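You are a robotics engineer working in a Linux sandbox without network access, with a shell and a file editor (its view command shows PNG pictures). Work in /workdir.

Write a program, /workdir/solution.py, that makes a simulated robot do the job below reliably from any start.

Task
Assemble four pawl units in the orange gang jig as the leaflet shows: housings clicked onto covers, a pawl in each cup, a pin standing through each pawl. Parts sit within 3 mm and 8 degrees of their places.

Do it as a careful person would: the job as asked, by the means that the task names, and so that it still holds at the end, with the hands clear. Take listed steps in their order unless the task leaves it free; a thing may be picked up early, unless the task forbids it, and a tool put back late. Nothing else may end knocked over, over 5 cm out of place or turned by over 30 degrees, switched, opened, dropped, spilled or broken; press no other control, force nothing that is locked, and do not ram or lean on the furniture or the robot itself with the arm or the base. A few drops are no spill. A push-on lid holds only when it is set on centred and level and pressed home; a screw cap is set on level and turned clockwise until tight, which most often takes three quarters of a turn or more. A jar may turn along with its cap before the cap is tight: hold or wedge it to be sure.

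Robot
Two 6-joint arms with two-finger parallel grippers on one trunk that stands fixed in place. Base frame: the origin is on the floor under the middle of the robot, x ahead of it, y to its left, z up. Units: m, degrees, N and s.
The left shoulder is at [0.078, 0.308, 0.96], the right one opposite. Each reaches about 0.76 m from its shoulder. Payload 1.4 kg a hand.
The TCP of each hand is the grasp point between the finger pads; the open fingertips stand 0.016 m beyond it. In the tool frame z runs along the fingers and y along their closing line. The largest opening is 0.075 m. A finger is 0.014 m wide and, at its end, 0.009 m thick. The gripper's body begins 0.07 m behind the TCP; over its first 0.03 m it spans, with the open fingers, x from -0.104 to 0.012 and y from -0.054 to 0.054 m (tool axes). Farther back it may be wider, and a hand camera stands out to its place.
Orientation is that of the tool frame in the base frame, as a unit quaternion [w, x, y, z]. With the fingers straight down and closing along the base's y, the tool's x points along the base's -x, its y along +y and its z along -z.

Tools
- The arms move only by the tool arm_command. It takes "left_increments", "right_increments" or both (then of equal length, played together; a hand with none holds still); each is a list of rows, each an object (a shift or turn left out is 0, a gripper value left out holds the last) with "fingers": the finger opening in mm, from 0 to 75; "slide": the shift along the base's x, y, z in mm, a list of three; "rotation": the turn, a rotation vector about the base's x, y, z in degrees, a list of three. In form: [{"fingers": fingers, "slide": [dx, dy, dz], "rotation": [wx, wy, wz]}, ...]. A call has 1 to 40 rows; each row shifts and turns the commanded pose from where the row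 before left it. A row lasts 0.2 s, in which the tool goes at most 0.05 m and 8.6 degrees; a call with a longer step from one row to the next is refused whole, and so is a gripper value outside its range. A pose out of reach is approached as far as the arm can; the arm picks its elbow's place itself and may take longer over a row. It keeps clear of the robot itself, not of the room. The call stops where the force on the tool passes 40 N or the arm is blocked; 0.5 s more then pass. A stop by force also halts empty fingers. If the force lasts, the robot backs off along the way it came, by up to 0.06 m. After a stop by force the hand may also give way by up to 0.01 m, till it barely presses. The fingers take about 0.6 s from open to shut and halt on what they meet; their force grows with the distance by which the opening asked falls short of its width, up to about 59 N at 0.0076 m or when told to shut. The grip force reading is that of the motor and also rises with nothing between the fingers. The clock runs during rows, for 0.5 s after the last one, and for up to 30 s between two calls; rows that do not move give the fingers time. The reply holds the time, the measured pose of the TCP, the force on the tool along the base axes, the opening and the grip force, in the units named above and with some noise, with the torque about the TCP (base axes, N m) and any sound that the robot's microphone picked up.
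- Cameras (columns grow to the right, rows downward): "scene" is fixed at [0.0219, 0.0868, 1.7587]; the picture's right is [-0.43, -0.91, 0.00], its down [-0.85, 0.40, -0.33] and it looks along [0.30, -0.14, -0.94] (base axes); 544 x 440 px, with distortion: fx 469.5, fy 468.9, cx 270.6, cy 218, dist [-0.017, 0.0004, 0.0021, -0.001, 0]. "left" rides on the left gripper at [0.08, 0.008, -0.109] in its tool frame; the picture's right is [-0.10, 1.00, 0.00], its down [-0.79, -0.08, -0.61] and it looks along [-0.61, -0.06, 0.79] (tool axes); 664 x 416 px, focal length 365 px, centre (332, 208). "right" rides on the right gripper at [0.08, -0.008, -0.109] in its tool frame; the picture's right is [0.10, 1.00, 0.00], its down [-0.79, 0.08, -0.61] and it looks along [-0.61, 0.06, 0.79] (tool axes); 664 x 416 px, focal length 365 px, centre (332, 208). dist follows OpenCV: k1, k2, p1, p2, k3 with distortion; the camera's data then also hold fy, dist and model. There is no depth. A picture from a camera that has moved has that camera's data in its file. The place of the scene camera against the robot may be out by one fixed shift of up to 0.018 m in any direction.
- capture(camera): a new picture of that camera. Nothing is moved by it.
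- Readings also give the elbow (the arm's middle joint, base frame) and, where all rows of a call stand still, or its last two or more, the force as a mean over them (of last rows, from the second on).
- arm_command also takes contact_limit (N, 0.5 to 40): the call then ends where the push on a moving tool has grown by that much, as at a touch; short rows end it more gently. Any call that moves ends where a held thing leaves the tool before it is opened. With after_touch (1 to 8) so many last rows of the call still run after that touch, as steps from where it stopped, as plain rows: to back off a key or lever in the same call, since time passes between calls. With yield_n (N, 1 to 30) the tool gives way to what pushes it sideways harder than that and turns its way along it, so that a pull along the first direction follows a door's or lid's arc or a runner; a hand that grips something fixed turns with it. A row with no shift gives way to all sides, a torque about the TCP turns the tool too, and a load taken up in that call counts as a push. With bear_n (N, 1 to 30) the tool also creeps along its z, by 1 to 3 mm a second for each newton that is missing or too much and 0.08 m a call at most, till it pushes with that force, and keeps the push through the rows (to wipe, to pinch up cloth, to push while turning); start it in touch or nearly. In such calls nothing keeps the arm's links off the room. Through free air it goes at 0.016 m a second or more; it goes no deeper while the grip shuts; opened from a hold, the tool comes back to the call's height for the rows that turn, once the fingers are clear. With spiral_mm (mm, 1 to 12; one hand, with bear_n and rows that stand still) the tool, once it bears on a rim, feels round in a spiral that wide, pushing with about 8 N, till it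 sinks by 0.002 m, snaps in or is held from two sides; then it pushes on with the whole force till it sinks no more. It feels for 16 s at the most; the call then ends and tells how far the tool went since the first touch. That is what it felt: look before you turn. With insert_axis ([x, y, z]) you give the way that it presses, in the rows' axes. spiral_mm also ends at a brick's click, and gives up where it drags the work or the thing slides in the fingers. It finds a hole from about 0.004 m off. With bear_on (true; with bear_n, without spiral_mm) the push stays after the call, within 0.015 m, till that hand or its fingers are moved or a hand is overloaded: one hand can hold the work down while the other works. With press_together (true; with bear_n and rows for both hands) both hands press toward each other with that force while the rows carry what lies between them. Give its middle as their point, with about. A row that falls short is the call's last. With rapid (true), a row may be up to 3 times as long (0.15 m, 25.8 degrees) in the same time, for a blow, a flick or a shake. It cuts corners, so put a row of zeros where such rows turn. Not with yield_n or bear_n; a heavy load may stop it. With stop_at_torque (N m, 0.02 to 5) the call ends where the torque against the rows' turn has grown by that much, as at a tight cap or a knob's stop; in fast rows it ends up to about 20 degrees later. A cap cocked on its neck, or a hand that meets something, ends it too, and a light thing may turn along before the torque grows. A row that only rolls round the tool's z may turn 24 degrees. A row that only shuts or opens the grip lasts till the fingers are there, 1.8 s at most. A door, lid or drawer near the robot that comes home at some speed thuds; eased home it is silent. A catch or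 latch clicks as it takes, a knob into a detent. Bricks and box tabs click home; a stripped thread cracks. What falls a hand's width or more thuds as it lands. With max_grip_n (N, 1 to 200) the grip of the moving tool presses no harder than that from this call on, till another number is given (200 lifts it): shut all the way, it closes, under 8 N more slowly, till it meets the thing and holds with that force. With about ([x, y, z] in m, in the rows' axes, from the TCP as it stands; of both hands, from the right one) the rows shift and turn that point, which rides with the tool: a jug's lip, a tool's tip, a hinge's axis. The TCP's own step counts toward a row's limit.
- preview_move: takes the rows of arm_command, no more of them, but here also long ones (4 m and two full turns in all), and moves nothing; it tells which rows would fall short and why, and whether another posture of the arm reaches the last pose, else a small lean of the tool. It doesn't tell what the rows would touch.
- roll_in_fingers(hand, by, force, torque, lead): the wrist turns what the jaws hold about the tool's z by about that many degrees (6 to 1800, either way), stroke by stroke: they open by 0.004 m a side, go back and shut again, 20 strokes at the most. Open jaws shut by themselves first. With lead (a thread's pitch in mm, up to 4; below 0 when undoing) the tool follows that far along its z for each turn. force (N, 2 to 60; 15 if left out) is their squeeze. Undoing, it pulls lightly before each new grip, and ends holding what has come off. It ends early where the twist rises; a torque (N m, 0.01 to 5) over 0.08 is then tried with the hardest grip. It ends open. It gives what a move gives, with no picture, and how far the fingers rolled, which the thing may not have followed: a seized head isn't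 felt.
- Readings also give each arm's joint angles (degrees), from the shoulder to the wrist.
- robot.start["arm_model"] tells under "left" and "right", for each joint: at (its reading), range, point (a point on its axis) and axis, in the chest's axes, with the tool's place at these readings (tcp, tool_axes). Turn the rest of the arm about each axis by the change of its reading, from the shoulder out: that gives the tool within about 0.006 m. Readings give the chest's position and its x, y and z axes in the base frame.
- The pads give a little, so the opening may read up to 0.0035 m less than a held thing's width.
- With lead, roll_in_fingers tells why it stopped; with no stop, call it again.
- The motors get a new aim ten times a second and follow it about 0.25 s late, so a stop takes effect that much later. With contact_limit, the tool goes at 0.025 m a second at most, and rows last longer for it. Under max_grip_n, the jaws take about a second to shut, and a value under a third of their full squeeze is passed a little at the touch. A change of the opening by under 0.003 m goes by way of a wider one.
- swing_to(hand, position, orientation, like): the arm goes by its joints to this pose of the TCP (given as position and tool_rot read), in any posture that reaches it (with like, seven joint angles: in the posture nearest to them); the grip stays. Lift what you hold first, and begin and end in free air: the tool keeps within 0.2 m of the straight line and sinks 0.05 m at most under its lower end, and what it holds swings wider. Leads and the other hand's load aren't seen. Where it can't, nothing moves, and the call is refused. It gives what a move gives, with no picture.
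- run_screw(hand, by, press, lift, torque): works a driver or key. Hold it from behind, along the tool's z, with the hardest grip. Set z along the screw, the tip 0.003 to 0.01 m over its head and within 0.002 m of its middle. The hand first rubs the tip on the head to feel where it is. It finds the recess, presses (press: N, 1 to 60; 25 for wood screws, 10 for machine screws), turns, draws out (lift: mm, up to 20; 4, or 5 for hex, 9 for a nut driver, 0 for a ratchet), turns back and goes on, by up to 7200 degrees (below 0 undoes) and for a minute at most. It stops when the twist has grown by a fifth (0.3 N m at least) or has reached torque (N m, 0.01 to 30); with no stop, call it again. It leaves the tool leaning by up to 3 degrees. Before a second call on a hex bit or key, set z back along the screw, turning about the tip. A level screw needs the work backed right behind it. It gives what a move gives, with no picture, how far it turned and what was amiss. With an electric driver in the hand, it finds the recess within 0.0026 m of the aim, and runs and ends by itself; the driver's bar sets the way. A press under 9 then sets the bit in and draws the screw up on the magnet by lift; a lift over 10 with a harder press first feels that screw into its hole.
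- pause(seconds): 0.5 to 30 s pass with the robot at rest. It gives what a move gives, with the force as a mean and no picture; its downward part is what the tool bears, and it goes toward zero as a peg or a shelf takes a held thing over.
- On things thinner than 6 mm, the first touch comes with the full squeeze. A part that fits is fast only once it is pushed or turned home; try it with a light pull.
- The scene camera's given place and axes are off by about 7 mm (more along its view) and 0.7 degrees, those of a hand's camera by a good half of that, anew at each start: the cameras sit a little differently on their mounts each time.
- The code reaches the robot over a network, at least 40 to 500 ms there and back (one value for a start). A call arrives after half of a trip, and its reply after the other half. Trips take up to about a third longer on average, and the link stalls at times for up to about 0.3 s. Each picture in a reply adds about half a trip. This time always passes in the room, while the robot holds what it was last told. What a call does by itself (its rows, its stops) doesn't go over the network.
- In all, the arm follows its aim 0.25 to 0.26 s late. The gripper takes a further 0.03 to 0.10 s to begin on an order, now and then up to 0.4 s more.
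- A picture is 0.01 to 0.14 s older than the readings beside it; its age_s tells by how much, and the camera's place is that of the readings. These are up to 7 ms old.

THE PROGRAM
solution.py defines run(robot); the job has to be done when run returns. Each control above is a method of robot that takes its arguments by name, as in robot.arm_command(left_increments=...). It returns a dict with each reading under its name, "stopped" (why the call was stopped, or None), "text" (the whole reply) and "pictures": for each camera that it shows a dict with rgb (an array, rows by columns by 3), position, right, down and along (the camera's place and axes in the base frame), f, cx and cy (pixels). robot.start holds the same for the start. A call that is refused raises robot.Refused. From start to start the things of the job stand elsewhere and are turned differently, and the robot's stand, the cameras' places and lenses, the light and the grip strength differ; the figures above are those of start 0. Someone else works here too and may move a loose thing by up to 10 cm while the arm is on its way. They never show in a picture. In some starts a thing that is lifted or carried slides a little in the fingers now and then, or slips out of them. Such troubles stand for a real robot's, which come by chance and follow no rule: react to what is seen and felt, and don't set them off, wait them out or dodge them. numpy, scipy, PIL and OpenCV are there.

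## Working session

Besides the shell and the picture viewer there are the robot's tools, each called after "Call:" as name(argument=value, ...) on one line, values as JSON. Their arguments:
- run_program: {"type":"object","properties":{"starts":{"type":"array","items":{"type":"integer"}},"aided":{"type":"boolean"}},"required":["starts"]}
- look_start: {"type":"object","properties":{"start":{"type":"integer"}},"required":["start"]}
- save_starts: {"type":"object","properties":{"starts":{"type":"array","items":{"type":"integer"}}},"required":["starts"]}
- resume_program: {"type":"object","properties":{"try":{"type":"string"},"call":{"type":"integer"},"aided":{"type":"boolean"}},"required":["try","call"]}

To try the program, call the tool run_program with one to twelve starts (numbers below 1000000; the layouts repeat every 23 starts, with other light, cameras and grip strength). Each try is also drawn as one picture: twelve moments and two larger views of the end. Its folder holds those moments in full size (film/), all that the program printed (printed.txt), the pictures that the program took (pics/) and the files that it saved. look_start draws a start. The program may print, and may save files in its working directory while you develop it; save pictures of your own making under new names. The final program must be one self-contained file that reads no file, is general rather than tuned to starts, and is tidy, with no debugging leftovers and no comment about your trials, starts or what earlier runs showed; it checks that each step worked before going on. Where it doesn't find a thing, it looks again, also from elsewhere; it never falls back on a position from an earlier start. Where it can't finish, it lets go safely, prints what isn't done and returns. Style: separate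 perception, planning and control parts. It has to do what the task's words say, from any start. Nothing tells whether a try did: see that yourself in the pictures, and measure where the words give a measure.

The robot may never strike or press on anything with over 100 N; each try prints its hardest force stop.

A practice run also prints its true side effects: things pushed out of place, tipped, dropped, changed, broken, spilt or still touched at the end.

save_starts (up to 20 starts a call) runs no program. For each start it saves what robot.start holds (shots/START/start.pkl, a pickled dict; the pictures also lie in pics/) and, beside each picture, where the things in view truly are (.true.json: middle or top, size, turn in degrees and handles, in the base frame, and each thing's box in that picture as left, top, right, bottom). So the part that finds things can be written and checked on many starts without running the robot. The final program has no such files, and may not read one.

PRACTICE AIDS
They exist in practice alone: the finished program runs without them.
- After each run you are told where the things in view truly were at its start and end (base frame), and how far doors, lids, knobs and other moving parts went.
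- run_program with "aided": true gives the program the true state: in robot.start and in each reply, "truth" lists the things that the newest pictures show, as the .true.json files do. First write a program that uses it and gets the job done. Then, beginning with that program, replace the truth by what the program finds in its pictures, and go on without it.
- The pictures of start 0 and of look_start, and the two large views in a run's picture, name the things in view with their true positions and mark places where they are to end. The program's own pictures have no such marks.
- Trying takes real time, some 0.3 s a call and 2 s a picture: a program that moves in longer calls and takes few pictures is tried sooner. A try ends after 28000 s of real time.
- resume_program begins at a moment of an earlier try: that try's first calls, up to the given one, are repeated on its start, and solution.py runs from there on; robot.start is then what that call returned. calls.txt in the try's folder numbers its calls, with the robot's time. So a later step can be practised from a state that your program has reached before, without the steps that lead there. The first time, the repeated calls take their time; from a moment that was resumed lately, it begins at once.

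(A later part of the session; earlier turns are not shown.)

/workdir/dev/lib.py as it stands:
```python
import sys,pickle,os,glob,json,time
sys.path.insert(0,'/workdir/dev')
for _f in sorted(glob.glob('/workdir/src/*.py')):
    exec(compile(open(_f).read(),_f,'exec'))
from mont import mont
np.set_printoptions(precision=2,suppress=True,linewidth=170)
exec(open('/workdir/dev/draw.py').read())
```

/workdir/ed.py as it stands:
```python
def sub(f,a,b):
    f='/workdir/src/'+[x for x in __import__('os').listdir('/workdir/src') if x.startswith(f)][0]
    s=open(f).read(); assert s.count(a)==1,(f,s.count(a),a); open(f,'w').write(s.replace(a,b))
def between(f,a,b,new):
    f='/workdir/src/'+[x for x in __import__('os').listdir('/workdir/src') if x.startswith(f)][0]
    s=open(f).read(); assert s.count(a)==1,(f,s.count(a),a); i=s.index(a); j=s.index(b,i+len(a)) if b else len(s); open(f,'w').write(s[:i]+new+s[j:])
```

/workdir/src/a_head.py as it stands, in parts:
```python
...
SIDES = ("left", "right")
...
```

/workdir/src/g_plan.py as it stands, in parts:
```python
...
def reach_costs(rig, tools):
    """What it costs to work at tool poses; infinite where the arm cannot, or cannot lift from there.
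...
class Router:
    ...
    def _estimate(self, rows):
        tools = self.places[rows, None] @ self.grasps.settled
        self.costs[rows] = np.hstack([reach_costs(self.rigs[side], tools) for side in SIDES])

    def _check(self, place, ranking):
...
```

Call:
run_program(starts=[100,101,104,93,95,97])

```text
start 100: the program ran to its end; ended at 1636 s after 771 calls; force stops 0; side effects: none; picture: runs/037_start100/film.png
truly, at the start (base frame, m): small cover middle [0.331, -0.263, 0.75], turned 93.0 degrees; hub pawl middle [0.545, 0.254, 0.761], turned -90.0 degrees; small cover middle [0.314, -0.42, 0.75], turned 73.0 degrees; hub pawl middle [0.546, 0.21, 0.761], turned -50.0 degrees; small cover middle [0.453, -0.183, 0.75], turned -126.0 degrees; hub pawl middle [0.533, 0.172, 0.753], turned -12.0 degrees; small cover middle [0.424, -0.384, 0.75], turned -47.0 degrees; hub pawl middle [0.547, 0.125, 0.761], turned 30.0 degrees; small housing middle [0.336, 0.137, 0.757], turned 120.0 degrees; small housing middle [0.413, 0.32, 0.757], turned -173.0 degrees; small housing middle [0.465, 0.134, 0.757], turned -177.0 degrees; small housing middle [0.708, 0.285, 0.757], turned 158.0 degrees
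truly, at the end (base frame, m): small cover middle [0.45, 0.02, 0.767], turned 1.0 degrees; hub pawl middle [0.419, -0.063, 0.791], turned -1.0 degrees; pivot pin middle [0.312, 0.036, 0.793], turned 135.0 degrees; small cover middle [0.345, -0.08, 0.767], turned 0.0 degrees; hub pawl middle [0.314, -0.063, 0.791], turned 1.0 degrees; pivot pin middle [0.312, -0.064, 0.793], turned -75.0 degrees; small cover middle [0.45, -0.08, 0.767], turned -1.0 degrees; hub pawl middle [0.418, 0.036, 0.791], turned 1.0 degrees; pivot pin middle [0.417, -0.062, 0.793], turned 180.0 degrees; small cover middle [0.346, 0.02, 0.767], turned 2.0 degrees; hub pawl middle [0.314, 0.036, 0.791], turned 2.0 degrees; pivot pin middle [0.416, 0.036, 0.793], turned -90.0 degrees; small housing middle [0.34, 0.02, 0.794], turned 2.0 degrees; small housing middle [0.34, -0.08, 0.794], turned 1.0 degrees; small housing middle [0.444, 0.02, 0.794], turned 1.0 degrees; small housing middle [0.445, -0.08, 0.794], turned -1.0 degrees

start 101: the program ran to its end; ended at 5561 s after 2360 calls; force stops 1, the hardest at 40 N; side effects: none; picture: runs/037_start101/film.png
truly, at the start (base frame, m): small cover middle [0.468, -0.343, 0.75], turned -160.0 degrees; hub pawl middle [0.557, 0.297, 0.753], turned -92.0 degrees; small cover middle [0.346, -0.225, 0.75], turned 29.0 degrees; hub pawl middle [0.546, 0.26, 0.761], turned -50.0 degrees; small cover middle [0.552, 0.074, 0.75], turned 180.0 degrees; hub pawl middle [0.547, 0.218, 0.761], turned -10.0 degrees; small cover middle [0.707, -0.282, 0.75], turned -87.0 degrees; hub pawl middle [0.547, 0.163, 0.753], turned 24.0 degrees; small housing middle [0.41, 0.358, 0.757], turned 75.0 degrees; small housing middle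 [0.561, 0.42, 0.757], turned 7.0 degrees; small housing middle [0.442, 0.21, 0.757], turned 2.0 degrees; small housing middle [0.33, 0.209, 0.757], turned -172.0 degrees
truly, at the end (base frame, m): small cover middle [0.449, -0.03, 0.767], turned -1.0 degrees; hub pawl middle [0.314, 0.087, 0.791], turned 1.0 degrees; pivot pin middle [0.314, -0.013, 0.793], turned 179.0 degrees; small cover middle [0.346, -0.03, 0.767], turned -1.0 degrees; hub pawl middle [0.418, 0.085, 0.791], turned 4.0 degrees; pivot pin middle [0.417, -0.012, 0.793], turned -60.0 degrees; small cover middle [0.345, 0.07, 0.767], turned 1.0 degrees; hub pawl middle [0.418, -0.012, 0.791], turned -2.0 degrees; pivot pin middle [0.312, 0.088, 0.793], turned 134.0 degrees; small cover middle [0.45, 0.07, 0.767], turned 4.0 degrees; hub pawl middle [0.316, -0.013, 0.791], turned -3.0 degrees; pivot pin middle [0.416, 0.084, 0.793], turned -90.0 degrees; small housing middle [0.445, 0.069, 0.794], turned 4.0 degrees; small housing middle [0.444, -0.03, 0.794], turned -2.0 degrees; small housing middle [0.34, 0.07, 0.794], turned 1.0 degrees; small housing middle [0.341, -0.03, 0.794], turned -1.0 degrees
Trouble: a cover is not where it was.
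Trouble: the arm was stopped: stopped in row 22 (left hand): the arm was blocked; the commanded pose is now the measured one.
Trouble: a cover did not go into its place.
Trouble: the arm was stopped: out of reach.
Trouble: the arm was stopped: stopped in row 5 (left hand): the force on the tool passed its limit at 40 N (the readings are from after the stop); the commanded pose is now the measured one.
Trouble: a pawl is not where it was.
Trouble: the arm was stopped: stopped in row 13 (left hand): the arm was blocked; the commanded pose is now the measured one.
Trouble: the fingers did not get hold of a pawl.
Trouble: the arm was stopped: out of reach.
Trouble: a pawl is not where it was.

start 104: the program ran to its end; ended at 2226 s after 977 calls; force stops 0; side effects: none; picture: runs/037_start104/film.png
truly, at the start (base frame, m): small cover middle [0.363, -0.201, 0.75], turned -173.0 degrees; hub pawl middle [0.595, 0.254, 0.761], turned -90.0 degrees; small cover middle [0.663, -0.314, 0.75], turned 24.0 degrees; hub pawl middle [0.596, 0.21, 0.761], turned -50.0 degrees; small cover middle [0.462, -0.239, 0.75], turned -11.0 degrees; hub pawl middle [0.597, 0.168, 0.761], turned -10.0 degrees; small cover middle [0.455, -0.392, 0.75], turned -174.0 degrees; hub pawl middle [0.597, 0.125, 0.761], turned 30.0 degrees; small housing middle [0.332, 0.184, 0.757], turned -105.0 degrees; small housing middle [0.457, 0.145, 0.757], turned 163.0 degrees; small housing middle [0.562, 0.389, 0.757], turned -74.0 degrees; small housing middle [0.391, 0.355, 0.757], turned -82.0 degrees
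truly, at the end (base frame, m): small cover middle [0.5, -0.08, 0.767], turned -2.0 degrees; hub pawl middle [0.469, -0.062, 0.791], turned -2.0 degrees; pivot pin middle [0.467, -0.062, 0.793], turned -151.0 degrees; small cover middle [0.5, 0.02, 0.767], turned 0.0 degrees; hub pawl middle [0.363, -0.065, 0.791], turned 3.0 degrees; pivot pin middle [0.361, -0.065, 0.793], turned -90.0 degrees; small cover middle [0.396, -0.08, 0.767], turned 3.0 degrees; hub pawl middle [0.469, 0.037, 0.791], turned -4.0 degrees; pivot pin middle [0.362, 0.035, 0.793], turned -90.0 degrees; hub pawl middle [0.364, 0.035, 0.791], turned 2.0 degrees; pivot pin middle [0.468, 0.038, 0.793], turned -61.0 degrees; small housing middle [0.391, -0.08, 0.794], turned 3.0 degrees; small housing middle [0.391, 0.02, 0.794], turned 2.0 degrees; small housing middle [0.495, -0.08, 0.794], turned -2.0 degrees; small housing middle [0.495, 0.02, 0.794], turned -1.0 degrees
Trouble: the arm was stopped: stopped in row 25 (right hand): the held thing left the tool; the commanded pose is now the measured one.

start 93: the program ran to its end; ended at 1972 s after 850 calls; force stops 0; side effects: none; picture: runs/037_start93/film.png
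truly, at the start (base frame, m): small cover middle [0.503, -0.093, 0.75], turned 12.0 degrees; hub pawl middle [0.606, 0.349, 0.755], turned -94.0 degrees; pivot pin middle [0.595, -0.084, 0.76], turned -90.0 degrees; small cover middle [0.372, -0.157, 0.75], turned 15.0 degrees; hub pawl middle [0.596, 0.31, 0.761], turned -50.0 degrees; pivot pin middle [0.595, -0.128, 0.76], turned -90.0 degrees; small cover middle [0.495, -0.205, 0.75], turned -21.0 degrees; hub pawl middle [0.597, 0.268, 0.761], turned -10.0 degrees; pivot pin middle [0.595, -0.172, 0.76], turned -90.0 degrees; small cover middle [0.662, -0.306, 0.75], turned 23.0 degrees; hub pawl middle [0.612, 0.216, 0.752], turned 57.0 degrees; small housing middle [0.391, 0.248, 0.757], turned -99.0 degrees; small housing middle [0.377, 0.35, 0.757], turned 6.0 degrees; small housing middle [0.516, 0.301, 0.757], turned -3.0 degrees; small housing middle [0.466, 0.455, 0.757], turned 18.0 degrees
truly, at the end (base frame, m): small cover middle [0.395, 0.02, 0.767], turned 1.0 degrees; hub pawl middle [0.364, 0.036, 0.791], turned 1.0 degrees; pivot pin middle [0.362, 0.036, 0.793], turned -148.0 degrees; small cover middle [0.5, 0.02, 0.767], turned 1.0 degrees; hub pawl middle [0.468, 0.037, 0.791], turned 0.0 degrees; small cover middle [0.396, 0.12, 0.767], turned 0.0 degrees; hub pawl middle [0.468, 0.137, 0.791], turned -3.0 degrees; pivot pin middle [0.466, 0.137, 0.793], turned -131.0 degrees; small cover middle [0.5, 0.12, 0.767], turned 1.0 degrees; pivot pin middle [0.595, -0.216, 0.76], turned -90.0 degrees; small housing middle [0.494, 0.12, 0.794], turned 1.0 degrees; small housing middle [0.391, 0.12, 0.794], turned 0.0 degrees; small housing middle [0.39, 0.02, 0.794], turned 1.0 degrees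; small housing middle [0.495, 0.02, 0.794], turned 0.0 degrees
Trouble: a pawl is not where it was.
Trouble: no pawl can be picked up.
Trouble: no pawl can be picked up.
Trouble: no pawl can be picked up.
Trouble: no pawl can be picked up.
Trouble: no pawl can be picked up.
Trouble: no pawl can be picked up.
Trouble: no pawl can be picked up.
Trouble: no pawl can be picked up.
Not done: station 4 lacks its pawl, pin.

start 95: the program did not end by itself; ended at 869 s after 452 calls; force stops 0; side effects: none; picture: runs/037_start95/film.png
truly, at the start (base frame, m): small cover middle [0.323, -0.147, 0.75], turned 83.0 degrees; hub pawl middle [0.495, 0.404, 0.761], turned -90.0 degrees; small cover middle [0.352, -0.253, 0.75], turned -13.0 degrees; hub pawl middle [0.496, 0.36, 0.761], turned -50.0 degrees; pivot pin middle [0.495, -0.078, 0.76], turned -90.0 degrees; small cover middle [0.433, -0.042, 0.75], turned -159.0 degrees; hub pawl middle [0.497, 0.318, 0.761], turned -10.0 degrees; pivot pin middle [0.495, -0.122, 0.76], turned -90.0 degrees; small cover middle [0.489, -0.29, 0.75], turned -116.0 degrees; hub pawl middle [0.484, 0.273, 0.757], turned 19.0 degrees; pivot pin middle [0.495, -0.166, 0.76], turned -90.0 degrees; small housing middle [0.365, 0.323, 0.757], turned 123.0 degrees; small housing middle [0.243, 0.305, 0.757], turned -70.0 degrees; small housing middle [0.411, 0.484, 0.757], turned -98.0 degrees; small housing middle [0.579, 0.476, 0.757], turned 75.0 degrees; leaflet middle [0.686, 0.104, 0.873], turned -87.0 degrees
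truly, at the end (base frame, m): small cover middle [0.4, 0.17, 0.767], turned 1.0 degrees; hub pawl middle [0.495, 0.404, 0.761], turned -90.0 degrees; pivot pin middle [0.495, -0.034, 0.76], turned -90.0 degrees; small cover middle [0.295, 0.07, 0.767], turned 0.0 degrees; hub pawl middle [0.265, 0.088, 0.791], turned -1.0 degrees; pivot pin middle [0.495, -0.078, 0.76], turned -90.0 degrees; small cover middle [0.4, 0.07, 0.767], turned 0.0 degrees; hub pawl middle [0.265, 0.188, 0.791], turned -2.0 degrees; pivot pin middle [0.495, -0.122, 0.76], turned -90.0 degrees; small cover middle [0.295, 0.17, 0.767], turned 0.0 degrees; hub pawl middle [0.368, 0.087, 0.791], turned -2.0 degrees; pivot pin middle [0.495, -0.166, 0.76], turned -90.0 degrees; small housing middle [0.395, 0.07, 0.794], turned 0.0 degrees; small housing middle [0.395, 0.17, 0.794], turned 0.0 degrees; small housing middle [0.29, 0.07, 0.794], turned 0.0 degrees; small housing middle [0.29, 0.17, 0.794], turned 0.0 degrees

start 97: the program ran to its end; ended at 2326 s after 1039 calls; force stops 0; side effects: none; picture: runs/037_start97/film.png
truly, at the start (base frame, m): small cover middle [0.583, -0.052, 0.75], turned 90.0 degrees; hub pawl middle [0.583, 0.296, 0.753], turned -96.0 degrees; small cover middle [0.39, -0.268, 0.75], turned -158.0 degrees; hub pawl middle [0.596, 0.26, 0.761], turned -50.0 degrees; small cover middle [0.507, -0.257, 0.75], turned 125.0 degrees; hub pawl middle [0.582, 0.212, 0.753], turned -31.0 degrees; small cover middle [0.385, -0.136, 0.75], turned 122.0 degrees; hub pawl middle [0.583, 0.171, 0.756], turned 34.0 degrees; small housing middle [0.371, 0.241, 0.757], turned -12.0 degrees; small housing middle [0.403, 0.436, 0.757], turned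 -41.0 degrees; small housing middle [0.501, 0.241, 0.757], turned -5.0 degrees; small housing middle [0.584, 0.414, 0.757], turned -163.0 degrees
truly, at the end (base frame, m): small cover middle [0.396, -0.03, 0.767], turned 1.0 degrees; hub pawl middle [0.364, 0.086, 0.791], turned 1.0 degrees; small cover middle [0.5, 0.07, 0.767], turned -1.0 degrees; hub pawl middle [0.364, -0.013, 0.791], turned 0.0 degrees; pivot pin middle [0.467, -0.013, 0.793], turned 148.0 degrees; small cover middle [0.395, 0.07, 0.767], turned 1.0 degrees; hub pawl middle [0.469, 0.087, 0.791], turned -1.0 degrees; pivot pin middle [0.362, 0.086, 0.793], turned -105.0 degrees; small cover middle [0.5, -0.03, 0.767], turned 0.0 degrees; hub pawl middle [0.469, -0.013, 0.791], turned 0.0 degrees; small housing middle [0.391, -0.03, 0.794], turned 0.0 degrees; small housing middle [0.495, 0.07, 0.794], turned -1.0 degrees; small housing middle [0.39, 0.07, 0.794], turned 1.0 degrees; small housing middle [0.495, -0.03, 0.794], turned 0.0 degrees
```

```bash
cd /workdir && tail -5 runs/037_start95/printed.txt; tail -8 runs/037_start95/log.txt | cut -c1-250; tail -3 runs/037_start95/calls.txt | cut -c1-300; dmesg 2>/dev/null | tail -5; free -m; df -h /workdir | tail -1; du -sh runs
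```

```text
[447 858s] move l [370.6  90.1 115. ] by 12.7 err [-1.12 -1.08  0.69] rot [-0.14  0.05  0.02] F [1.0, -0.4, 0.4] w 13.7
[448 860s] move l [370.6  90.1 105.5] by 10.3 err [0.16 0.44 0.71] rot [ 0.06  0.   -0.12] F [-0.6, 0.3, 1.4] w 13.7
[449 862s] fingers 75 75.1 jitter [-0.4  0.2 -0.1]
[450 862s] look left 0.8s shift [0.71 0.1 ] han0.87/694 jig0.63/670 rac0.92/219 str0.92/177 hou0.83/1236 hou0.84/633 hou0.86/105 hou0.95/614 paw0.69/9
[451 868s] move l [371.1  76.9 103.9] by 13.9 err [1.46 0.12 1.14] rot [-0.05 -0.37  0.18] F [-3.3, 2.5, -0.6] w 75.1
[452 868s] look left 0.5s shift [0.81 0.31] han0.83/697 jig0.77/556 rac0.90/534 hou0.84/1201 hou0.83/374 hou0.86/493
[452 868s] adopt pawl 3 3 ('[363.7  88.8  45.6] yaw -1.9 tilt 0.6', array([  0.9 , 298.13]))
[452 868s] EXAMINED pawl [-0.5 -0.2 -0.6] yaw -2.1 tilt 0.9 [  0.9  298.13] at [364.  89.] hyaw -0.3 shank False
450 861.8 s capture
451 868.4 s arm_command
452 868.5 s capture
               total        used        free      shared  buff/cache   available
Mem:            3987         363        3280          13         577        3624
Swap:              0           0           0
/dev/vda        252G   13G   69G  16% /
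11G	runs
```

View /workdir/runs/037_start97/film.png

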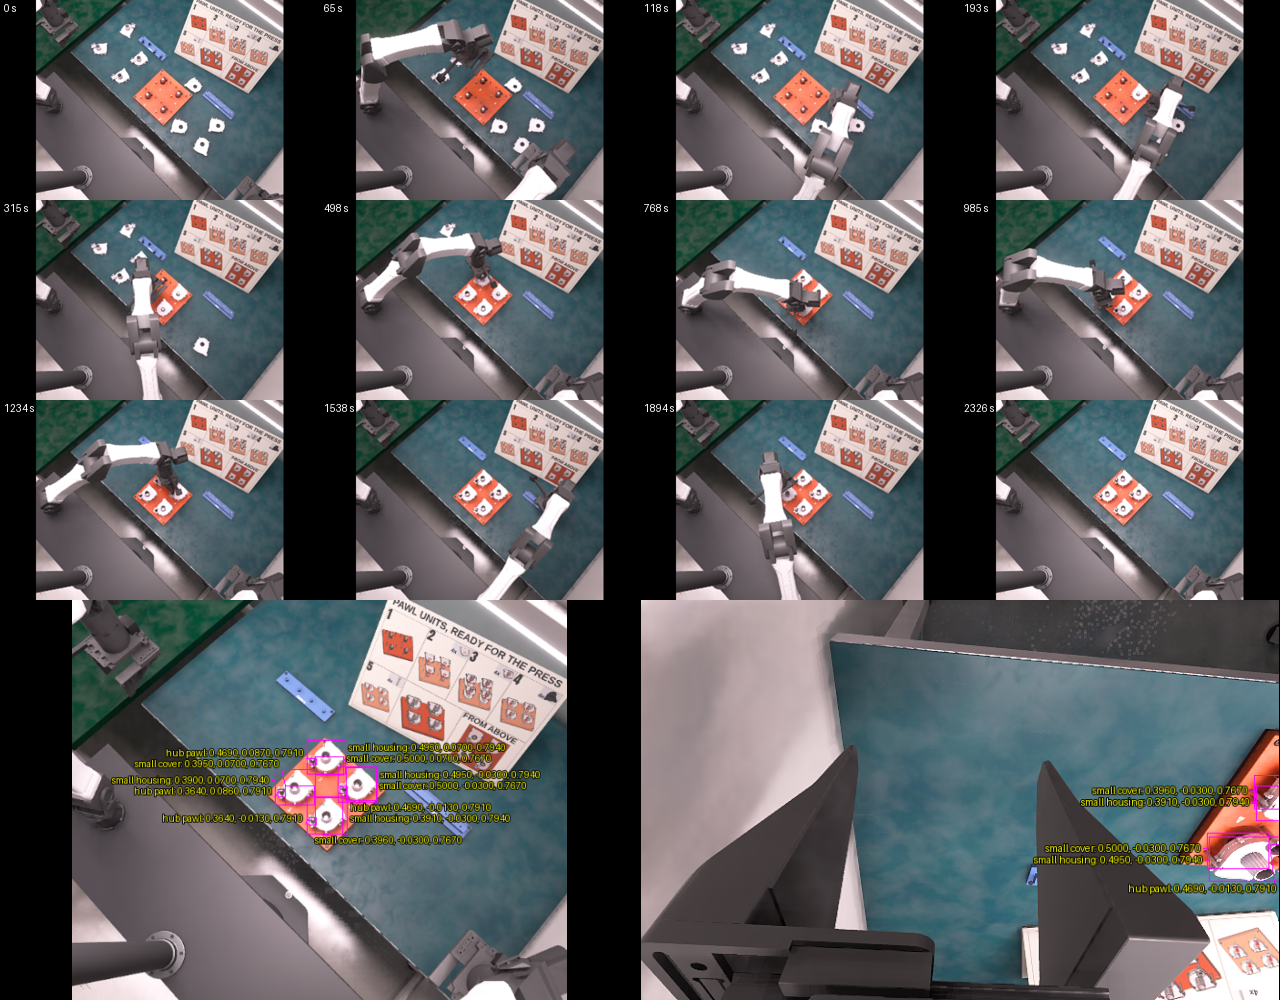

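```bash
cd /workdir && ls -la --time-style=full-iso runs/037_start95/ | grep -v "pics\|film$" | tail -22; cat dev/wrap.py | head -80; cat tmp/ld.py
```

```text
total 109572
drwxr-xr-x  5 agent agent     4096 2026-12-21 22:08:07.157108005 +0000 .
drwxr-xr-x 71 agent agent     4096 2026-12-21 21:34:16.949038035 +0000 ..
-rw-r--r--  1 agent agent    10115 1970-01-01 00:00:00.000000000 +0000 calls.txt
-rw-r--r--  1 agent agent 18316087 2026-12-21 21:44:31.401059212 +0000 ck243.pkl
-rw-r--r--  1 agent agent 18429390 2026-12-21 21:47:19.865065018 +0000 ck304.pkl
-rw-r--r--  1 agent agent 18428569 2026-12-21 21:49:06.785068703 +0000 ck363.pkl
-rw-r--r--  1 agent agent 18312633 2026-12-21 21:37:52.749045472 +0000 ck38.pkl
-rw-r--r--  1 agent agent 18399539 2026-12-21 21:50:11.013070916 +0000 ck402.pkl
-rw-r--r--  1 agent agent 18429489 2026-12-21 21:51:54.329074477 +0000 ck452.pkl
-rw-r--r--  1 agent agent  1314617 1970-01-01 00:00:00.000000000 +0000 film.png
-rw-r--r--  1 agent agent    45712 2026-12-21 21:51:52.761074423 +0000 log.txt
drwxr-xr-x  2 agent agent     4096 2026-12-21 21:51:51.457074378 +0000 ov
-rw-r--r--  1 agent agent        0 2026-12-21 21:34:18.017038072 +0000 printed.txt
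-rw-r--r--  1 agent agent   307620 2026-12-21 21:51:49.769074320 +0000 raw.pkl
-rw-r--r--  1 agent agent   145796 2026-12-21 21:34:16.705038027 +0000 solution.py

# ---- development wrapper ----
import pickle,time,os,traceback,copyreg
np.set_printoptions(precision=2,suppress=True,linewidth=200)
_log=open('log.txt','w')
_N={'calls':0,'pics':0,'t':0.0,'truth':None,'robot':None}
def log(*a): print(f"[{_N['calls']} {_N['t']:.0f}s]",*a,file=_log,flush=True)
class Spy:
    def __init__(s,r): _N['robot']=r; s.start=r.start; s.Refused=r.Refused
    def __getstate__(s): return {}
    def __setstate__(s,d):
        r=_N['robot']
        if r: s.start=r.start; s.Refused=r.Refused
    def __getattr__(s,k):
        if k.startswith('__'): raise AttributeError(k)
        f=getattr(_N['robot'],k)
        def g(**kw):
            r=f(**kw); _N['calls']+=1; _N['t']=r.get('time',_N['t']); _N.setdefault('last',{}).update(r)
            if r.get('truth'): _N['truth']=r['truth']
            if k!='capture':
                t=r['text']
                if r['stopped'] or any(w in t.lower() for w in('click','thud','short','sound','heard','crack')) or 'bear_n' in kw: log('TEXT',r['stopped'],'|',' / '.join(l for l in t.split('\n') if not l.startswith(('left_','right_','chest','time'))))
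            return r
        return g
_obs=Scene.observe
def _observe(s,side,pic):
    t=time.process_time(); rig=s.rigs[side]; pre=rig.camera(); v=_obs(s,side,pic); _N['pics']+=1; n=_N['calls']
    log('look',side,f'{time.process_time()-t:.1f}s','shift',np.round(apart(pre,v.pose),2),' '.join(f'{b.kind[:3]}{x[0]:.2f}/{x[1]:.0f}' for b,x in v.scores.items() if x[1]))
    if SAVE:
        os.makedirs('ov',exist_ok=True); cv2.imwrite(f'ov/{n:04d}.jpg',overlay(s,v)[:660],[1,88])
    return v
Scene.observe=_observe
_mv=Arm.move
def _move(s,tool,*a,**k):
    p0=s.rig.tool()[:3,3]; r=_mv(s,tool,*a,**k); T=s.rig.tool()
    log('move',s.side[0],tool[:3,3].round(1),'by',round(float(np.linalg.norm(p0-tool[:3,3])),1),'err',(T-tool)[:3,3],'rot',rotvec(T@inv(tool))/DEG,'F',r[s.side+'_wrist_force'],'w',round(s.rig.width,1))
    return r
Arm.move=_move
View.__getstate__=lambda s:{**vars(s),'images':{},'rgb':s.rgb.astype(np.uint8)}
View.__setstate__=lambda s,d:vars(s).update({**d,'rgb':d['rgb'].astype(np.float32)})
Body.__getstate__=lambda s:{k:v for k,v in vars(s).items() if k!='shape'}
def _bs(s,d): vars(s).update(d); s.shape=shape_of(d['kind'])
Body.__setstate__=_bs
class _P(pickle.Pickler):
    def persistent_id(s,o):
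        if isinstance(o,type) and globals().get(o.__name__) is o and o.__module__==Scene.__module__: return o.__name__
    def reducer_override(s,o):
        if type(o).__module__==Scene.__module__ and not isinstance(o,(type,tuple,BaseException)) and not callable(o):
            return copyreg._reconstructor,(type(o),object,None),o.__getstate__()
        return NotImplemented
class _U(pickle.Unpickler):
    def persistent_load(s,n): return globals()[n]
def dump(o,name):
    with open(name,'wb') as f: _P(f).dump(o)
def load(name):
    o=_U(open(name,'rb')).load(); sc=getattr(o,'scene',None)
    if sc:
        for r in sc.rigs.values(): r.open_to(r.width)
    return o
def show(sc):
    for b in sc.bodies: log(' ',b.kind,b.middle.round(1),'z0',round(b.pose[2,3],2),'yaw',round(np.degrees(np.arctan2(b.pose[1,0],b.pose[0,0])),1),'tilt',round(float(tilt_of(b.pose)),1),b.carrier or '')
_cmd=Arm.command; _raw=open('raw.pkl','wb')
def _command(s,rows,**o):
    aim=s.aim; r=_cmd(s,rows,**o)
    pickle.dump(dict(n=_N['calls'],t=r['time'],side=s.side,aim=aim,rows=len(rows),fing=[x['fingers'] for x in rows if 'fingers' in x],read=tool_pose(r,s.side),F=r[s.side+'_wrist_force'],T=r[s.side+'_wrist_torque'],qa=r[s.side+'_joint angles'],q=s.rig.joints,qc=s.rig.chain.posture(aim),held=s.rig.held and s.rig.held.kind,terms=s.lag.terms.copy(),tag=_N.get('tag')),_raw); _raw.flush()
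    return r
Arm.command=_command
exec(open('/workdir/dev/lib.py').read())
import os; os.chdir('/workdir/tmp')
exec(open('/workdir/dev/wrap.py').read())
SAVE=False
def grow(sc):
    for r in sc.rigs.values():
        if r.bloom.size<len(CUES):
            old=r.bloom.values; sc.belief.drop(r.bloom); r.bloom=Values(np.r_[old,np.zeros(len(CUES)-len(old))]); sc.belief.tie(r.bloom,0.3**2*np.eye(len(CUES)))
```

```bash
cd /workdir && for s in 100 101 104 93 97; do echo == $s; ls -la --time-style=full-iso runs/037_start$s/log.txt runs/037_start$s/solution.py 2>/dev/null; grep "EXAMINED pin\|TWIST\|TROUBLE" runs/037_start$s/log.txt | cut -c1-170; done
```

```text
== 100
-rw-r--r-- 1 agent agent  77290 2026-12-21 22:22:15.845137254 +0000 runs/037_start100/log.txt
-rw-r--r-- 1 agent agent 145796 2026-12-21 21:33:59.841307607 +0000 runs/037_start100/solution.py
[514 977s] EXAMINED pin [-0.3  0.  -0. ] yaw -1.5 tilt 1.0 [ 0.81 52.48] at [305.  29.] hyaw False shank True
[591 1154s] EXAMINED pin [ 0.2 -0.2  0.1] yaw -1.0 tilt 0.1 [ 0.85 55.02] at [302. -70.] hyaw False shank True
[672 1338s] EXAMINED pin [ 0.3  0.3 -0.5] yaw 0.1 tilt 1.6 [ 0.81 61.8 ] at [407. -73.] hyaw False shank True
[744 1506s] EXAMINED pin [ 0.1 -0.3  0.3] yaw -0.4 tilt 0.8 [ 0.85 55.23] at [410.  26.] hyaw False shank True
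[751 1538s] EXAMINED pin [ 0.3  0.4 -0.1] yaw -0.1 tilt 1.7 [ 0.9  57.31] at [407. -73.] hyaw False shank True
[757 1566s] EXAMINED pin [ 0.2 -0.   0.1] yaw 0.1 tilt 1.0 [ 0.83 55.13] at [410.  26.] hyaw False shank True
[763 1595s] EXAMINED pin [ 0.2 -0.1 -0.5] yaw -0.8 tilt 1.1 [ 0.9  76.98] at [302. -70.] hyaw False shank True
[770 1623s] EXAMINED pin [-0.3 -0.2 -0.6] yaw -0.6 tilt 1.5 [ 0.88 78.65] at [306.  29.] hyaw False shank True
== 101
-rw-r--r-- 1 agent agent 133831 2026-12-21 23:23:26.861263773 +0000 runs/037_start101/log.txt
-rw-r--r-- 1 agent agent 145796 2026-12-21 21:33:59.546752016 +0000 runs/037_start101/solution.py
[33 122s] TROUBLE a cover is not where it was
[36 134s] TROUBLE the arm was stopped: stopped in row 22 (left hand): the arm was blocked; the commanded pose is now the measured one
[190 368s] TROUBLE a cover did not go into its place
[387 782s] TROUBLE the arm was stopped: out of reach
[775 1577s] TWIST 2
[775 1577s] TWISTING 13.3 right tip [0.  0.  6.8] lean 2
[796 1659s] TWIST 2
[796 1659s] TWISTING 10.7 right tip [0.  0.  6.8] lean 1
[821 1751s] TWIST 2
[821 1751s] TWISTING -8.9 right tip [0.  0.  6.8] lean 0
[842 1832s] TWIST 2
[842 1832s] TWISTING 4.5 right tip [0.  0.  6.8] lean 0
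[862 1906s] TWIST 2
[862 1906s] TWISTING -5.3 left tip [0.  0.  6.8] lean 1
[916 2050s] TWIST 2
[916 2050s] TWISTING 6.7 left tip [0.  0.  6.8] lean 1
[969 2185s] TWIST 2
[969 2185s] TWISTING 6.1 left tip [0.  0.  6.8] lean 1
[1123 2626s] TROUBLE the arm was stopped: stopped in row 5 (left hand): the force on the tool passed its limit at 40 N (the readings are from after the stop); the command
[1128 2639s] TROUBLE a pawl is not where it was
[1136 2672s] TROUBLE the arm was stopped: stopped in row 13 (left hand): the arm was blocked; the commanded pose is now the measured one
[1499 3418s] TROUBLE the fingers did not get hold of a pawl
[1693 3824s] TROUBLE the arm was stopped: out of reach
[1698 3844s] TROUBLE a pawl is not where it was
[2055 4710s] EXAMINED pin [ 0.5  0.6 -0.1] yaw -0.5 tilt 1.5 [ 0.8  79.44] at [321. -29.] hyaw False shank True
[2055 4710s] TWIST 2
[2055 4710s] TWISTING 14.2 right tip [0.  0.  6.8] lean 1
[2152 4999s] EXAMINED pin [-0.1  0.1 -0.5] yaw -1.1 tilt 0.6 [ 0.86 64.74] at [424. -33.] hyaw False shank True
[2251 5242s] EXAMINED pin [ 0.1  0.7 -0.2] yaw -0.4 tilt 0.9 [ 0.77 73.91] at [324.  71.] hyaw False shank True
[2335 5439s] EXAMINED pin [ 0.   0.  -0.6] yaw -1.3 tilt 1.3 [ 0.9  61.11] at [428.  64.] hyaw False shank True
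[2341 5466s] EXAMINED pin [-0.1  0.  -0.6] yaw 0.9 tilt 0.5 [ 0.91 62.9 ] at [424. -32.] hyaw False shank True
[2347 5491s] EXAMINED pin [ 0.1  0.1 -0.4] yaw -0.4 tilt 1.4 [ 0.93 60.67] at [428.  64.] hyaw False shank True
[2353 5520s] EXAMINED pin [ 0.5  0.2 -0.3] yaw -0.2 tilt 1.9 [ 0.82 80.73] at [321. -29.] hyaw False shank True
[2359 5548s] EXAMINED pin [-0.   0.6 -0.4] yaw 0.2 tilt 1.6 [ 0.95 61.5 ] at [324.  71.] hyaw False shank True
== 104
-rw-r--r-- 1 agent agent  83563 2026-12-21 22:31:09.833155658 +0000 runs/037_start104/log.txt
-rw-r--r-- 1 agent agent 145796 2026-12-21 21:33:59.741007792 +0000 runs/037_start104/solution.py
[126 287s] TROUBLE the arm was stopped: stopped in row 25 (right hand): the held thing left the tool; the commanded pose is now the measured one
[671 1418s] EXAMINED pin [-0.2  0.1 -0.4] yaw -0.6 tilt 2.1 [ 0.91 53.99] at [464. -61.] hyaw False shank True
[771 1656s] EXAMINED pin [-0.3 -0.1 -0.4] yaw -0.2 tilt 1.6 [ 0.9  55.39] at [358. -64.] hyaw False shank True
[847 1848s] EXAMINED pin [ 0.1  0.  -0.6] yaw -0.8 tilt 0.7 [ 0.92 55.25] at [359.  37.] hyaw False shank True
[948 2074s] EXAMINED pin [ 0.3  0.5 -0.3] yaw -0.0 tilt 1.7 [ 0.95 68.04] at [464.  39.] hyaw False shank True
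[956 2112s] EXAMINED pin [-0.3  0.3  0.1] yaw -0.3 tilt 1.6 [ 0.86 52.92] at [464. -61.] hyaw False shank True
[963 2144s] EXAMINED pin [ 0.4  0.4 -0.2] yaw -0.2 tilt 1.4 [ 0.91 60.59] at [464.  39.] hyaw False shank True
[970 2182s] EXAMINED pin [-0.4  0.   0.1] yaw -0.5 tilt 1.7 [ 0.88 73.79] at [358. -64.] hyaw False shank True
[976 2214s] EXAMINED pin [-0.  -0.   0.1] yaw -0.1 tilt 0.3 [ 0.88 59.05] at [359.  37.] hyaw False shank True
== 93
-rw-r--r-- 1 agent agent  84328 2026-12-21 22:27:44.361148576 +0000 runs/037_start93/log.txt
-rw-r--r-- 1 agent agent 145796 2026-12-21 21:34:03.133587447 +0000 runs/037_start93/solution.py
[454 881s] TROUBLE a pawl is not where it was
[562 1169s] TROUBLE no pawl can be picked up
[562 1169s] TROUBLE no pawl can be picked up
[562 1169s] TROUBLE no pawl can be picked up
[562 1169s] TROUBLE no pawl can be picked up
[661 1418s] EXAMINED pin [-0.1  0.   0.5] yaw -0.4 tilt 0.8 [ 0.91 57.78] at [353.  37.] hyaw False shank True
[724 1578s] EXAMINED pin [-0.1 -0.1 -0.7] yaw -0.3 tilt 0.7 [ 0.94 69.08] at [458.  39.] hyaw False shank True
[805 1775s] EXAMINED pin [-0.4 -0.2 -0.7] yaw -0.2 tilt 1.7 [ 0.92 93.18] at [458. 139.] hyaw False shank True
[805 1775s] TWIST 1
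[805 1775s] TWISTING 10.0 left tip [0.  0.  6.8] lean 1
[831 1868s] EXAMINED pin [-0.2  0.1 -0.6] yaw -0.0 tilt 0.7 [ 0.88 72.1 ] at [459.  39.] hyaw False shank True
[840 1903s] EXAMINED pin [-0.5  0.3 -0.1] yaw 0.2 tilt 1.6 [ 0.92 56.01] at [457. 138.] hyaw False shank True
[847 1931s] EXAMINED pin [-0.   0.1  0.2] yaw 0.1 tilt 0.2 [ 0.83 67.33] at [354.  37.] hyaw False shank True
[847 1931s] TROUBLE no pawl can be picked up
[849 1948s] TROUBLE no pawl can be picked up
[849 1948s] TROUBLE no pawl can be picked up
[849 1948s] TROUBLE no pawl can be picked up
== 97
-rw-r--r-- 1 agent agent  95032 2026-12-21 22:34:51.481163297 +0000 runs/037_start97/log.txt
-rw-r--r-- 1 agent agent 145796 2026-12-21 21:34:16.959078427 +0000 runs/037_start97/solution.py
[690 1492s] EXAMINED pin [ 0.1  0.  -0.2] yaw -0.2 tilt 0.6 [ 0.76 42.61] at [361. -12.] hyaw False shank True
[776 1697s] EXAMINED pin [ 0.  -0.1 -0.5] yaw 0.1 tilt 0.5 [ 0.92 63.42] at [465. -12.] hyaw False shank True
[874 1912s] EXAMINED pin [ 0.1 -0.1 -0.5] yaw 0.1 tilt 0.4 [ 0.9 62.4] at [360.  88.] hyaw False shank True
[1009 2203s] EXAMINED pin [-0.4 -0.3 -1. ] yaw -0.2 tilt 2.2 [ 0.91 69.86] at [466.  89.] hyaw False shank True
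[1015 2227s] EXAMINED pin [-0.1 -0.  -0.5] yaw 1.0 tilt 0.6 [ 0.89 59.48] at [465. -12.] hyaw False shank True
[1022 2254s] EXAMINED pin [-0.4 -0.3 -0.4] yaw 0.0 tilt 2.8 [ 0.85 53.35] at [466.  89.] hyaw False shank True
[1029 2283s] EXAMINED pin [ 0.   0.1 -0.6] yaw 0.9 tilt 0.4 [ 0.93 72.56] at [361. -12.] hyaw False shank True
[1036 2310s] EXAMINED pin [0.1 0.1 0.1] yaw -0.0 tilt 0.8 [ 0.88 64.55] at [360.  88.] hyaw False shank True
```

```bash
cd /workdir && cp -r src src_bak6 && cat > tmp/e7.py <<'EOF'
from ed import *
sub('g_plan','''        tools = self.places[rows, None] @ self.grasps.settled
        self.costs[rows] = np.hstack([reach_costs(self.rigs[side], tools) for side in SIDES])
''','''        rows = np.arange(len(self.places))[rows]
        for batch in np.array_split(rows, len(rows) // 30 + 1):
            tools = self.places[batch, None] @ self.grasps.settled
            self.costs[batch] = np.hstack([reach_costs(self.rigs[side], tools) for side in SIDES])
''')
EOF
PYTHONPATH=. python3 tmp/e7.py; export OMP_NUM_THREADS=1 OPENBLAS_NUM_THREADS=1; python3 tmp/m1.py | tail -1; cat lg.sh; W=230 ./lg.sh 037_start95 243 452 | grep -v "move \|creep\|fingers" | uniq | head -90
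```

```text
[490.44 406.95  14.1 ] 179.1408674535959 ('left', False) (220.46875, 352.1484375) 14.200028676999999
#!/bin/bash
# lg.sh RUN FROM TO : log lines by call number
awk -v a=$2 -v b=${3:-99999} '{n=substr($1,2)+0; if(n>=a&&n<=b) print}' runs/$1*/log.txt | sed -E 's/ +/ /g; s/\[ /[/g' | cut -c1-${W:-200}
[243 503s] look left 0.6s shift [0.71 0.15] han0.83/703 jig0.74/936 cov0.60/444 hou0.74/991 hou0.80/591 hou0.95/192
[243 503s] EXAMINED housing [-0. 0.2 0.2] yaw -0.3 tilt 0.2 [0.9 1074.53] at [285. 172.] hyaw False shank False
[247 512s] look left 0.2s shift [0.8 0.06] han0.91/697 jig0.93/88 str0.89/1088
[249 516s] look left 0.2s shift [1.05 0.24] han0.88/697 str0.84/748
[251 523s] look left 0.3s shift [1.01 0.2 ] han0.91/696 jig0.62/465 str0.87/551 hou0.71/111 hou0.79/552
[251 523s] adopt pawl 3 7 ('[491.1 320.7 15.7] yaw -9.6 tilt 0.5', array([0.94, 338.04]))
[251 523s] adopt pawl 3 3 ('[491.1 320.7 15.7] yaw -9.6 tilt 0.5', array([0.94, 338.04]))
[251 523s] adopt pawl 3 7 ('[482.6 276.9 11.9] yaw 18.7 tilt 46.7', array([0.94, 328.44]))
[251 523s] adopt pawl 3 3 ('[482.6 276.9 11.9] yaw 18.4 tilt 46.6', array([0.95, 331.93]))
[251 523s] adopt pawl 3 7 ('[490.8 364.7 15.9] yaw -49.9 tilt 1.0', array([0.97, 217.36]))
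[251 523s] adopt pawl 3 3 ('[490.8 364.7 15.9] yaw -49.8 tilt 1.2', array([0.97, 218.88]))
[251 523s] adopt pawl 3 7 ('[490.8 364.7 15.9] yaw -49.9 tilt 1.0', array([0.97, 217.35]))
[251 523s] adopt pawl 3 3 ('[490.8 364.7 15.9] yaw -49.8 tilt 1.1', array([0.97, 217.38]))
[251 523s] adopt pawl 3 7 ('[490.8 408.8 18.8] yaw 139.1 tilt 164.2', array([0.61, 154.81]))
[251 523s] adopt pawl 3 3 ('[490.7 408.8 19. ] yaw -54.4 tilt 176.1', array([0.8 , 144.79]))
[251 523s] SEARCHED pawl [487. 301. 10.] ['[491.1 320.7 15.7] yaw -9.7 tilt 0.3', '[482.6 276.9 11.9] yaw 18.4 tilt 46.6', '[490.8 364.7 15.9] yaw -49.9 tilt 0.4', '[490.7 408.8 19. ] yaw -54.4 tilt 176.1']
[251 523s] GRIP pawl [491.1 320.7 15.7] yaw -9.7 tilt 0.3 left True w 8 tip [0. 0. 5.7] roll 0 goal [260.1 87.9 48.4] yaw 0.6 tilt 0.4 lean 0 0
[254 563s] look left 0.4s shift [0.96 0.2 ] han0.85/721 str0.93/773 paw0.93/109 paw0.96/126 paw0.96/92 paw0.78/90
[256 566s] look left 0.5s shift [0.6 0.13] han0.79/694 str0.92/769 paw0.92/107 paw0.95/140 paw0.96/66 paw0.65/96
[258 568s] look left 0.4s shift [0.49 0.08] han0.72/666 str0.94/799 paw0.90/86 paw0.93/147 paw0.98/50 paw0.71/77
[261 571s] look left 0.4s shift [0.15 0.02] han0.75/657 str0.94/812 paw0.89/85 paw0.95/147 paw0.97/36 paw0.78/66
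[263 573s] look left 0.4s shift [0.66 0.18] paw0.86/63 str0.91/821 paw0.94/149 paw0.98/76 paw0.72/99
[263 573s] GRIPPED w 6.2 [0.1 0.1 -1.3 -0.1 0.3 -5.1]
[265 577s] look left 0.3s shift [0.35 0.11] paw0.87/63 str0.92/839 paw0.96/123 paw0.97/99 paw0.69/87
[265 577s] PICKED pawl w 6.2 inhand [0.1 0.1 -1.4 -0.1 0.3 -5.7]
[268 582s] look left 0.6s shift [0.3 0.04] paw0.85/64 jig0.79/949 str0.94/120 hou0.67/377 hou0.84/945 hou0.94/110 hou0.86/1131
[270 585s] look left 0.6s shift [0.16 0.13] paw0.81/64 jig0.72/938 str1.00/24 hou0.68/30 hou0.83/979 hou0.91/159 hou0.86/1136
[277 591s] look left 0.6s shift [0.28 0.05] paw0.80/64 jig0.75/941 str0.98/27 hou0.77/45 hou0.84/960 hou0.88/159 hou0.87/1139
[295 607s] look left 0.5s shift [0.57 0.21] paw0.84/53 jig0.73/917 hou0.85/971 hou0.82/155 hou0.88/1141
[295 607s] DOWN [0.3 0.5 -0.5] yaw -0.1 tilt 1.1 inhand [-0.3 -0.1 24.4] w 6.2
[298 612s] look left 0.6s shift [0.49 0.11] han0.87/730 jig0.80/934 str0.94/111 hou0.68/290 hou0.83/939 hou0.91/110 hou0.87/1242
[302 620s] look left 0.7s shift [0.59 0.18] han0.91/694 jig0.69/904 str0.97/267 hou0.75/483 hou0.94/294 hou0.90/177 hou0.86/1227
[304 626s] look left 0.6s shift [0.67 0.33] han0.89/691 jig0.74/1183 str0.86/117 hou0.70/411 hou0.75/339 hou0.91/258 hou0.85/1183
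[304 626s] adopt pawl 3 3 ('[259.9 189.4 46.3] yaw -1.7 tilt 0.6', array([0.92, 311.29]))
[304 626s] EXAMINED pawl [0.6 0.4 -0.6] yaw -1.7 tilt 0.8 [0.92 311.29] at [259. 189.] hyaw -0.5 shank False
[304 626s] GRIP pawl [490.8 364.6 15.8] yaw -49.8 tilt 0.6 left True w 8 tip [0. 0. 5.7] roll 0 goal [260.2 87.8 48.3] yaw 0.6 tilt 0.5 lean 1 0
[308 646s] look left 0.4s shift [0.85 0.18] han0.91/727 str0.95/995 paw0.95/111 paw0.92/109 paw0.87/106
[310 649s] look left 0.4s shift [0.54 0.07] han0.88/721 str0.94/1025 paw0.94/126 paw0.91/104 paw0.80/116
[312 651s] look left 0.4s shift [0.4 0.12] han0.85/705 str0.94/1049 paw0.96/127 paw0.91/82 paw0.75/122
[321 659s] look left 0.3s shift [0.19 0.04] han0.85/699 str0.93/1075 paw0.92/128 paw0.91/85 paw0.78/125
[323 661s] look left 0.3s shift [0.65 0.13] paw0.91/76 str0.92/1043 paw0.95/128 paw0.78/124
[323 661s] GRIPPED w 6.8 [-1. 0.2 -1.2 0. 0.2 -7.2]
[325 664s] look left 0.3s shift [0.4 0.1] paw0.82/76 str0.93/1017 paw0.97/111 paw0.87/104
[325 664s] PICKED pawl w 6.8 inhand [-1. 0.3 -1.2 0.1 0.2 -7.3]
[328 670s] look left 0.6s shift [1.32 0.22] paw0.79/76 jig0.85/1095 hou0.82/960 hou0.98/153 hou0.88/1145 hou0.89/237
[330 673s] look left 0.5s shift [0.53 0.1 ] paw0.80/76 jig0.84/1144 hou0.83/1003 hou0.97/102 hou0.89/1162 hou0.79/57
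[354 694s] look left 0.6s shift [1.42 0.32] paw0.89/66 jig0.76/1089 hou0.82/954 hou0.98/33 hou0.88/1178
[354 694s] DOWN [0. 1.2 -0.6] yaw 0.1 tilt 1.3 inhand [0.9 -0.1 24.1] w 6.8
[357 700s] look left 0.6s shift [0.88 0.2 ] han0.83/723 jig0.86/1072 hou0.82/939 hou0.98/144 hou0.88/1255 hou0.87/153
[361 707s] look left 0.7s shift [1.4 0.24] han0.88/688 jig0.72/1153 rac0.90/105 str0.92/225 hou0.93/318 hou0.79/555 hou0.86/1231 hou0.89/636 paw0.50/46
[363 713s] look left 0.6s shift [0.59 0.33] han0.85/697 jig0.74/880 rac0.99/99 hou0.71/372 hou0.77/579 hou0.84/1202 hou0.82/353
[363 713s] adopt pawl 3 3 ('[260. 89.1 46.4] yaw -0.3 tilt 1.0', array([0.88, 310.17]))
[363 713s] EXAMINED pawl [0.3 0.4 -0.6] yaw -0.5 tilt 1.3 [0.88 310.17] at [260. 89.] hyaw -0.2 shank False
[363 713s] GRIP pawl [482.5 276.9 11.7] yaw 18.5 tilt 46.5 left False w 8 tip [-3.5 0. 6.5] roll 0 goal [257.1 290.6 1.2] yaw 0.0 tilt 12.0 lean 15 20
[367 732s] look left 0.4s shift [0.76 0.13] han0.81/728 jig0.97/52 str0.91/857 hou0.80/82 paw0.92/109 paw0.76/94
[369 735s] look left 0.4s shift [0.6 0.14] han0.86/728 str0.89/801 hou0.80/161 paw0.91/116 paw0.75/96
[371 737s] look left 0.4s shift [0.66 0.08] han0.83/712 str0.90/770 hou0.80/169 paw0.90/96 paw0.71/98
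[380 745s] look left 0.3s shift [0.39 0.09] han0.82/712 str0.89/778 hou0.80/168 paw0.89/104 paw0.69/102
[382 747s] look left 0.3s shift [0.74 0.06] paw0.94/34 str0.92/745 hou0.78/168 paw0.73/98
[382 747s] GRIPPED w 6.7 [0.8 1. -1.7 5.7 1.3 -9. ]
[384 750s] look left 0.3s shift [0.4 0.08] paw0.96/35 jig0.98/60 str0.91/854 hou0.87/89 paw0.76/94
[384 750s] PICKED pawl w 6.7 inhand [0.7 1. -1.7 5.8 1.6 -9.2]
[388 757s] look left 0.3s shift [0.67 0.18] paw0.94/35 jig0.77/571 hou0.85/908 paw0.92/105
[390 759s] look left 0.3s shift [0.37 0.05] paw0.93/33 jig0.73/590 hou0.82/534 paw0.89/93
[400 768s] look left 0.2s shift [0.44 0.14] paw0.88/35 jig0.68/574 hou0.83/460 paw0.82/49
[400 768s] DOWN [-3.3 -0.2 1.5] yaw -0.4 tilt 0.7 inhand [-7.6 0. 22.3] w 6.5
[402 772s] LOSE pawl [254.37 290.43 7.03]
[405 777s] look left 0.4s shift [0.69 0.11] han0.85/697 jig0.74/452 hou0.85/1069 paw0.87/108
[407 783s] look left 0.2s shift [0.71 0.16] han0.78/697 str0.92/156
[411 794s] look left 0.6s shift [0.8 0.18] han0.88/679 jig0.76/843 str0.89/237 hou0.54/201 hou0.72/213 hou0.94/156
[411 794s] adopt pawl 3 7 ('[254. 290.7 1.3] yaw -0.9 tilt 1.5', array([0.83, 310.5 ]))
[411 794s] adopt pawl 3 3 ('[254. 290.7 1.3] yaw -0.8 tilt 1.7', array([0.84, 308.99]))
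[411 794s] SEARCHED pawl [254. 290. 7.] ['[254.4 290.6 0.2] yaw -0.9 tilt 0.4']
[411 794s] GRIP pawl [254.4 290.6 0.2] yaw -0.9 tilt 0.4 left True w 8 tip [-0.1 -0.1 5.7] roll 0 goal [363.5 188.7 48.8] yaw 0.3 tilt 0.3 lean 8 8
[414 814s] look left 0.3s shift [1. 0.23] han0.79/727 jig0.88/449 str0.96/39 hou0.89/185 paw0.78/109
[416 816s] look left 0.3s shift [0.52 0.08] han0.68/717 jig0.82/412 hou0.97/89 paw0.80/89
[418 818s] look left 0.3s shift [0.58 0.15] han0.59/702 jig0.85/416 hou0.90/97 paw0.70/82
[421 821s] look left 0.3s shift [0.32 0.05] han0.58/702 jig0.87/386 hou0.97/57 paw0.75/83
[423 824s] look left 0.2s shift [0.53 0.1 ] paw0.95/56 jig0.82/387 hou0.96/58
[423 824s] GRIPPED w 6.9 [0.5 0.1 -0.5 0.3 0.5 -2.6]
[425 827s] look left 0.3s shift [0.46 0.07] paw0.90/55 jig0.86/425 str0.97/39 hou0.89/178
[425 827s] PICKED pawl w 6.9 inhand [0.5 0.1 -0.5 0.3 0.6 -2.9]
[428 832s] look left 1.0s shift [0.53 0.1 ] paw0.77/50 jig0.81/828 rac0.93/261 hou0.87/1111 hou0.86/237 hou0.91/814 hou0.94/948 paw0.68/48 paw0.94/93
[430 836s] look left 0.7s shift [0.77 0.09] paw0.88/45 jig0.82/846 rac0.98/114 hou0.85/1171 hou0.91/21 hou0.89/997 hou0.92/989 paw0.64/52 paw0.95/116
[432 838s] look left 0.8s shift [0.76 0.03] paw0.84/47 jig0.82/863 rac0.98/132 hou0.85/1151 hou0.91/24 hou0.91/1021 hou0.92/989 paw0.68/51 paw0.95/117
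[435 841s] look left 0.7s shift [0.48 0.13] paw0.90/50 jig0.82/853 rac0.97/129 hou0.86/1157 hou0.87/18 hou0.93/1050 hou0.93/998 paw0.62/51 paw0.93/115
[443 848s] look left 0.8s shift [0.67 0.06] paw0.91/50 jig0.81/889 rac0.98/78 hou0.86/1167 hou0.92/1080 hou0.92/989 paw0.66/52 paw0.96/117
[443 848s] DOWN [-0.4 0.2 0.4] yaw -0.6 tilt 1.6 inhand [-1.7 -0.1 23.3] w 6.6
[446 854s] look left 0.8s shift [0.8 0.07] han0.83/726 jig0.82/808 rac0.95/279 pin0.48/9 hou0.87/1170 hou0.88/57 hou0.88/945 hou0.92/927 paw0.73/50 paw0.96/110
[450 862s] look left 0.8s shift [0.71 0.1 ] han0.87/694 jig0.63/670 rac0.92/219 str0.92/177 hou0.83/1236 hou0.84/633 hou0.86/105 hou0.95/614 paw0.69/9
```

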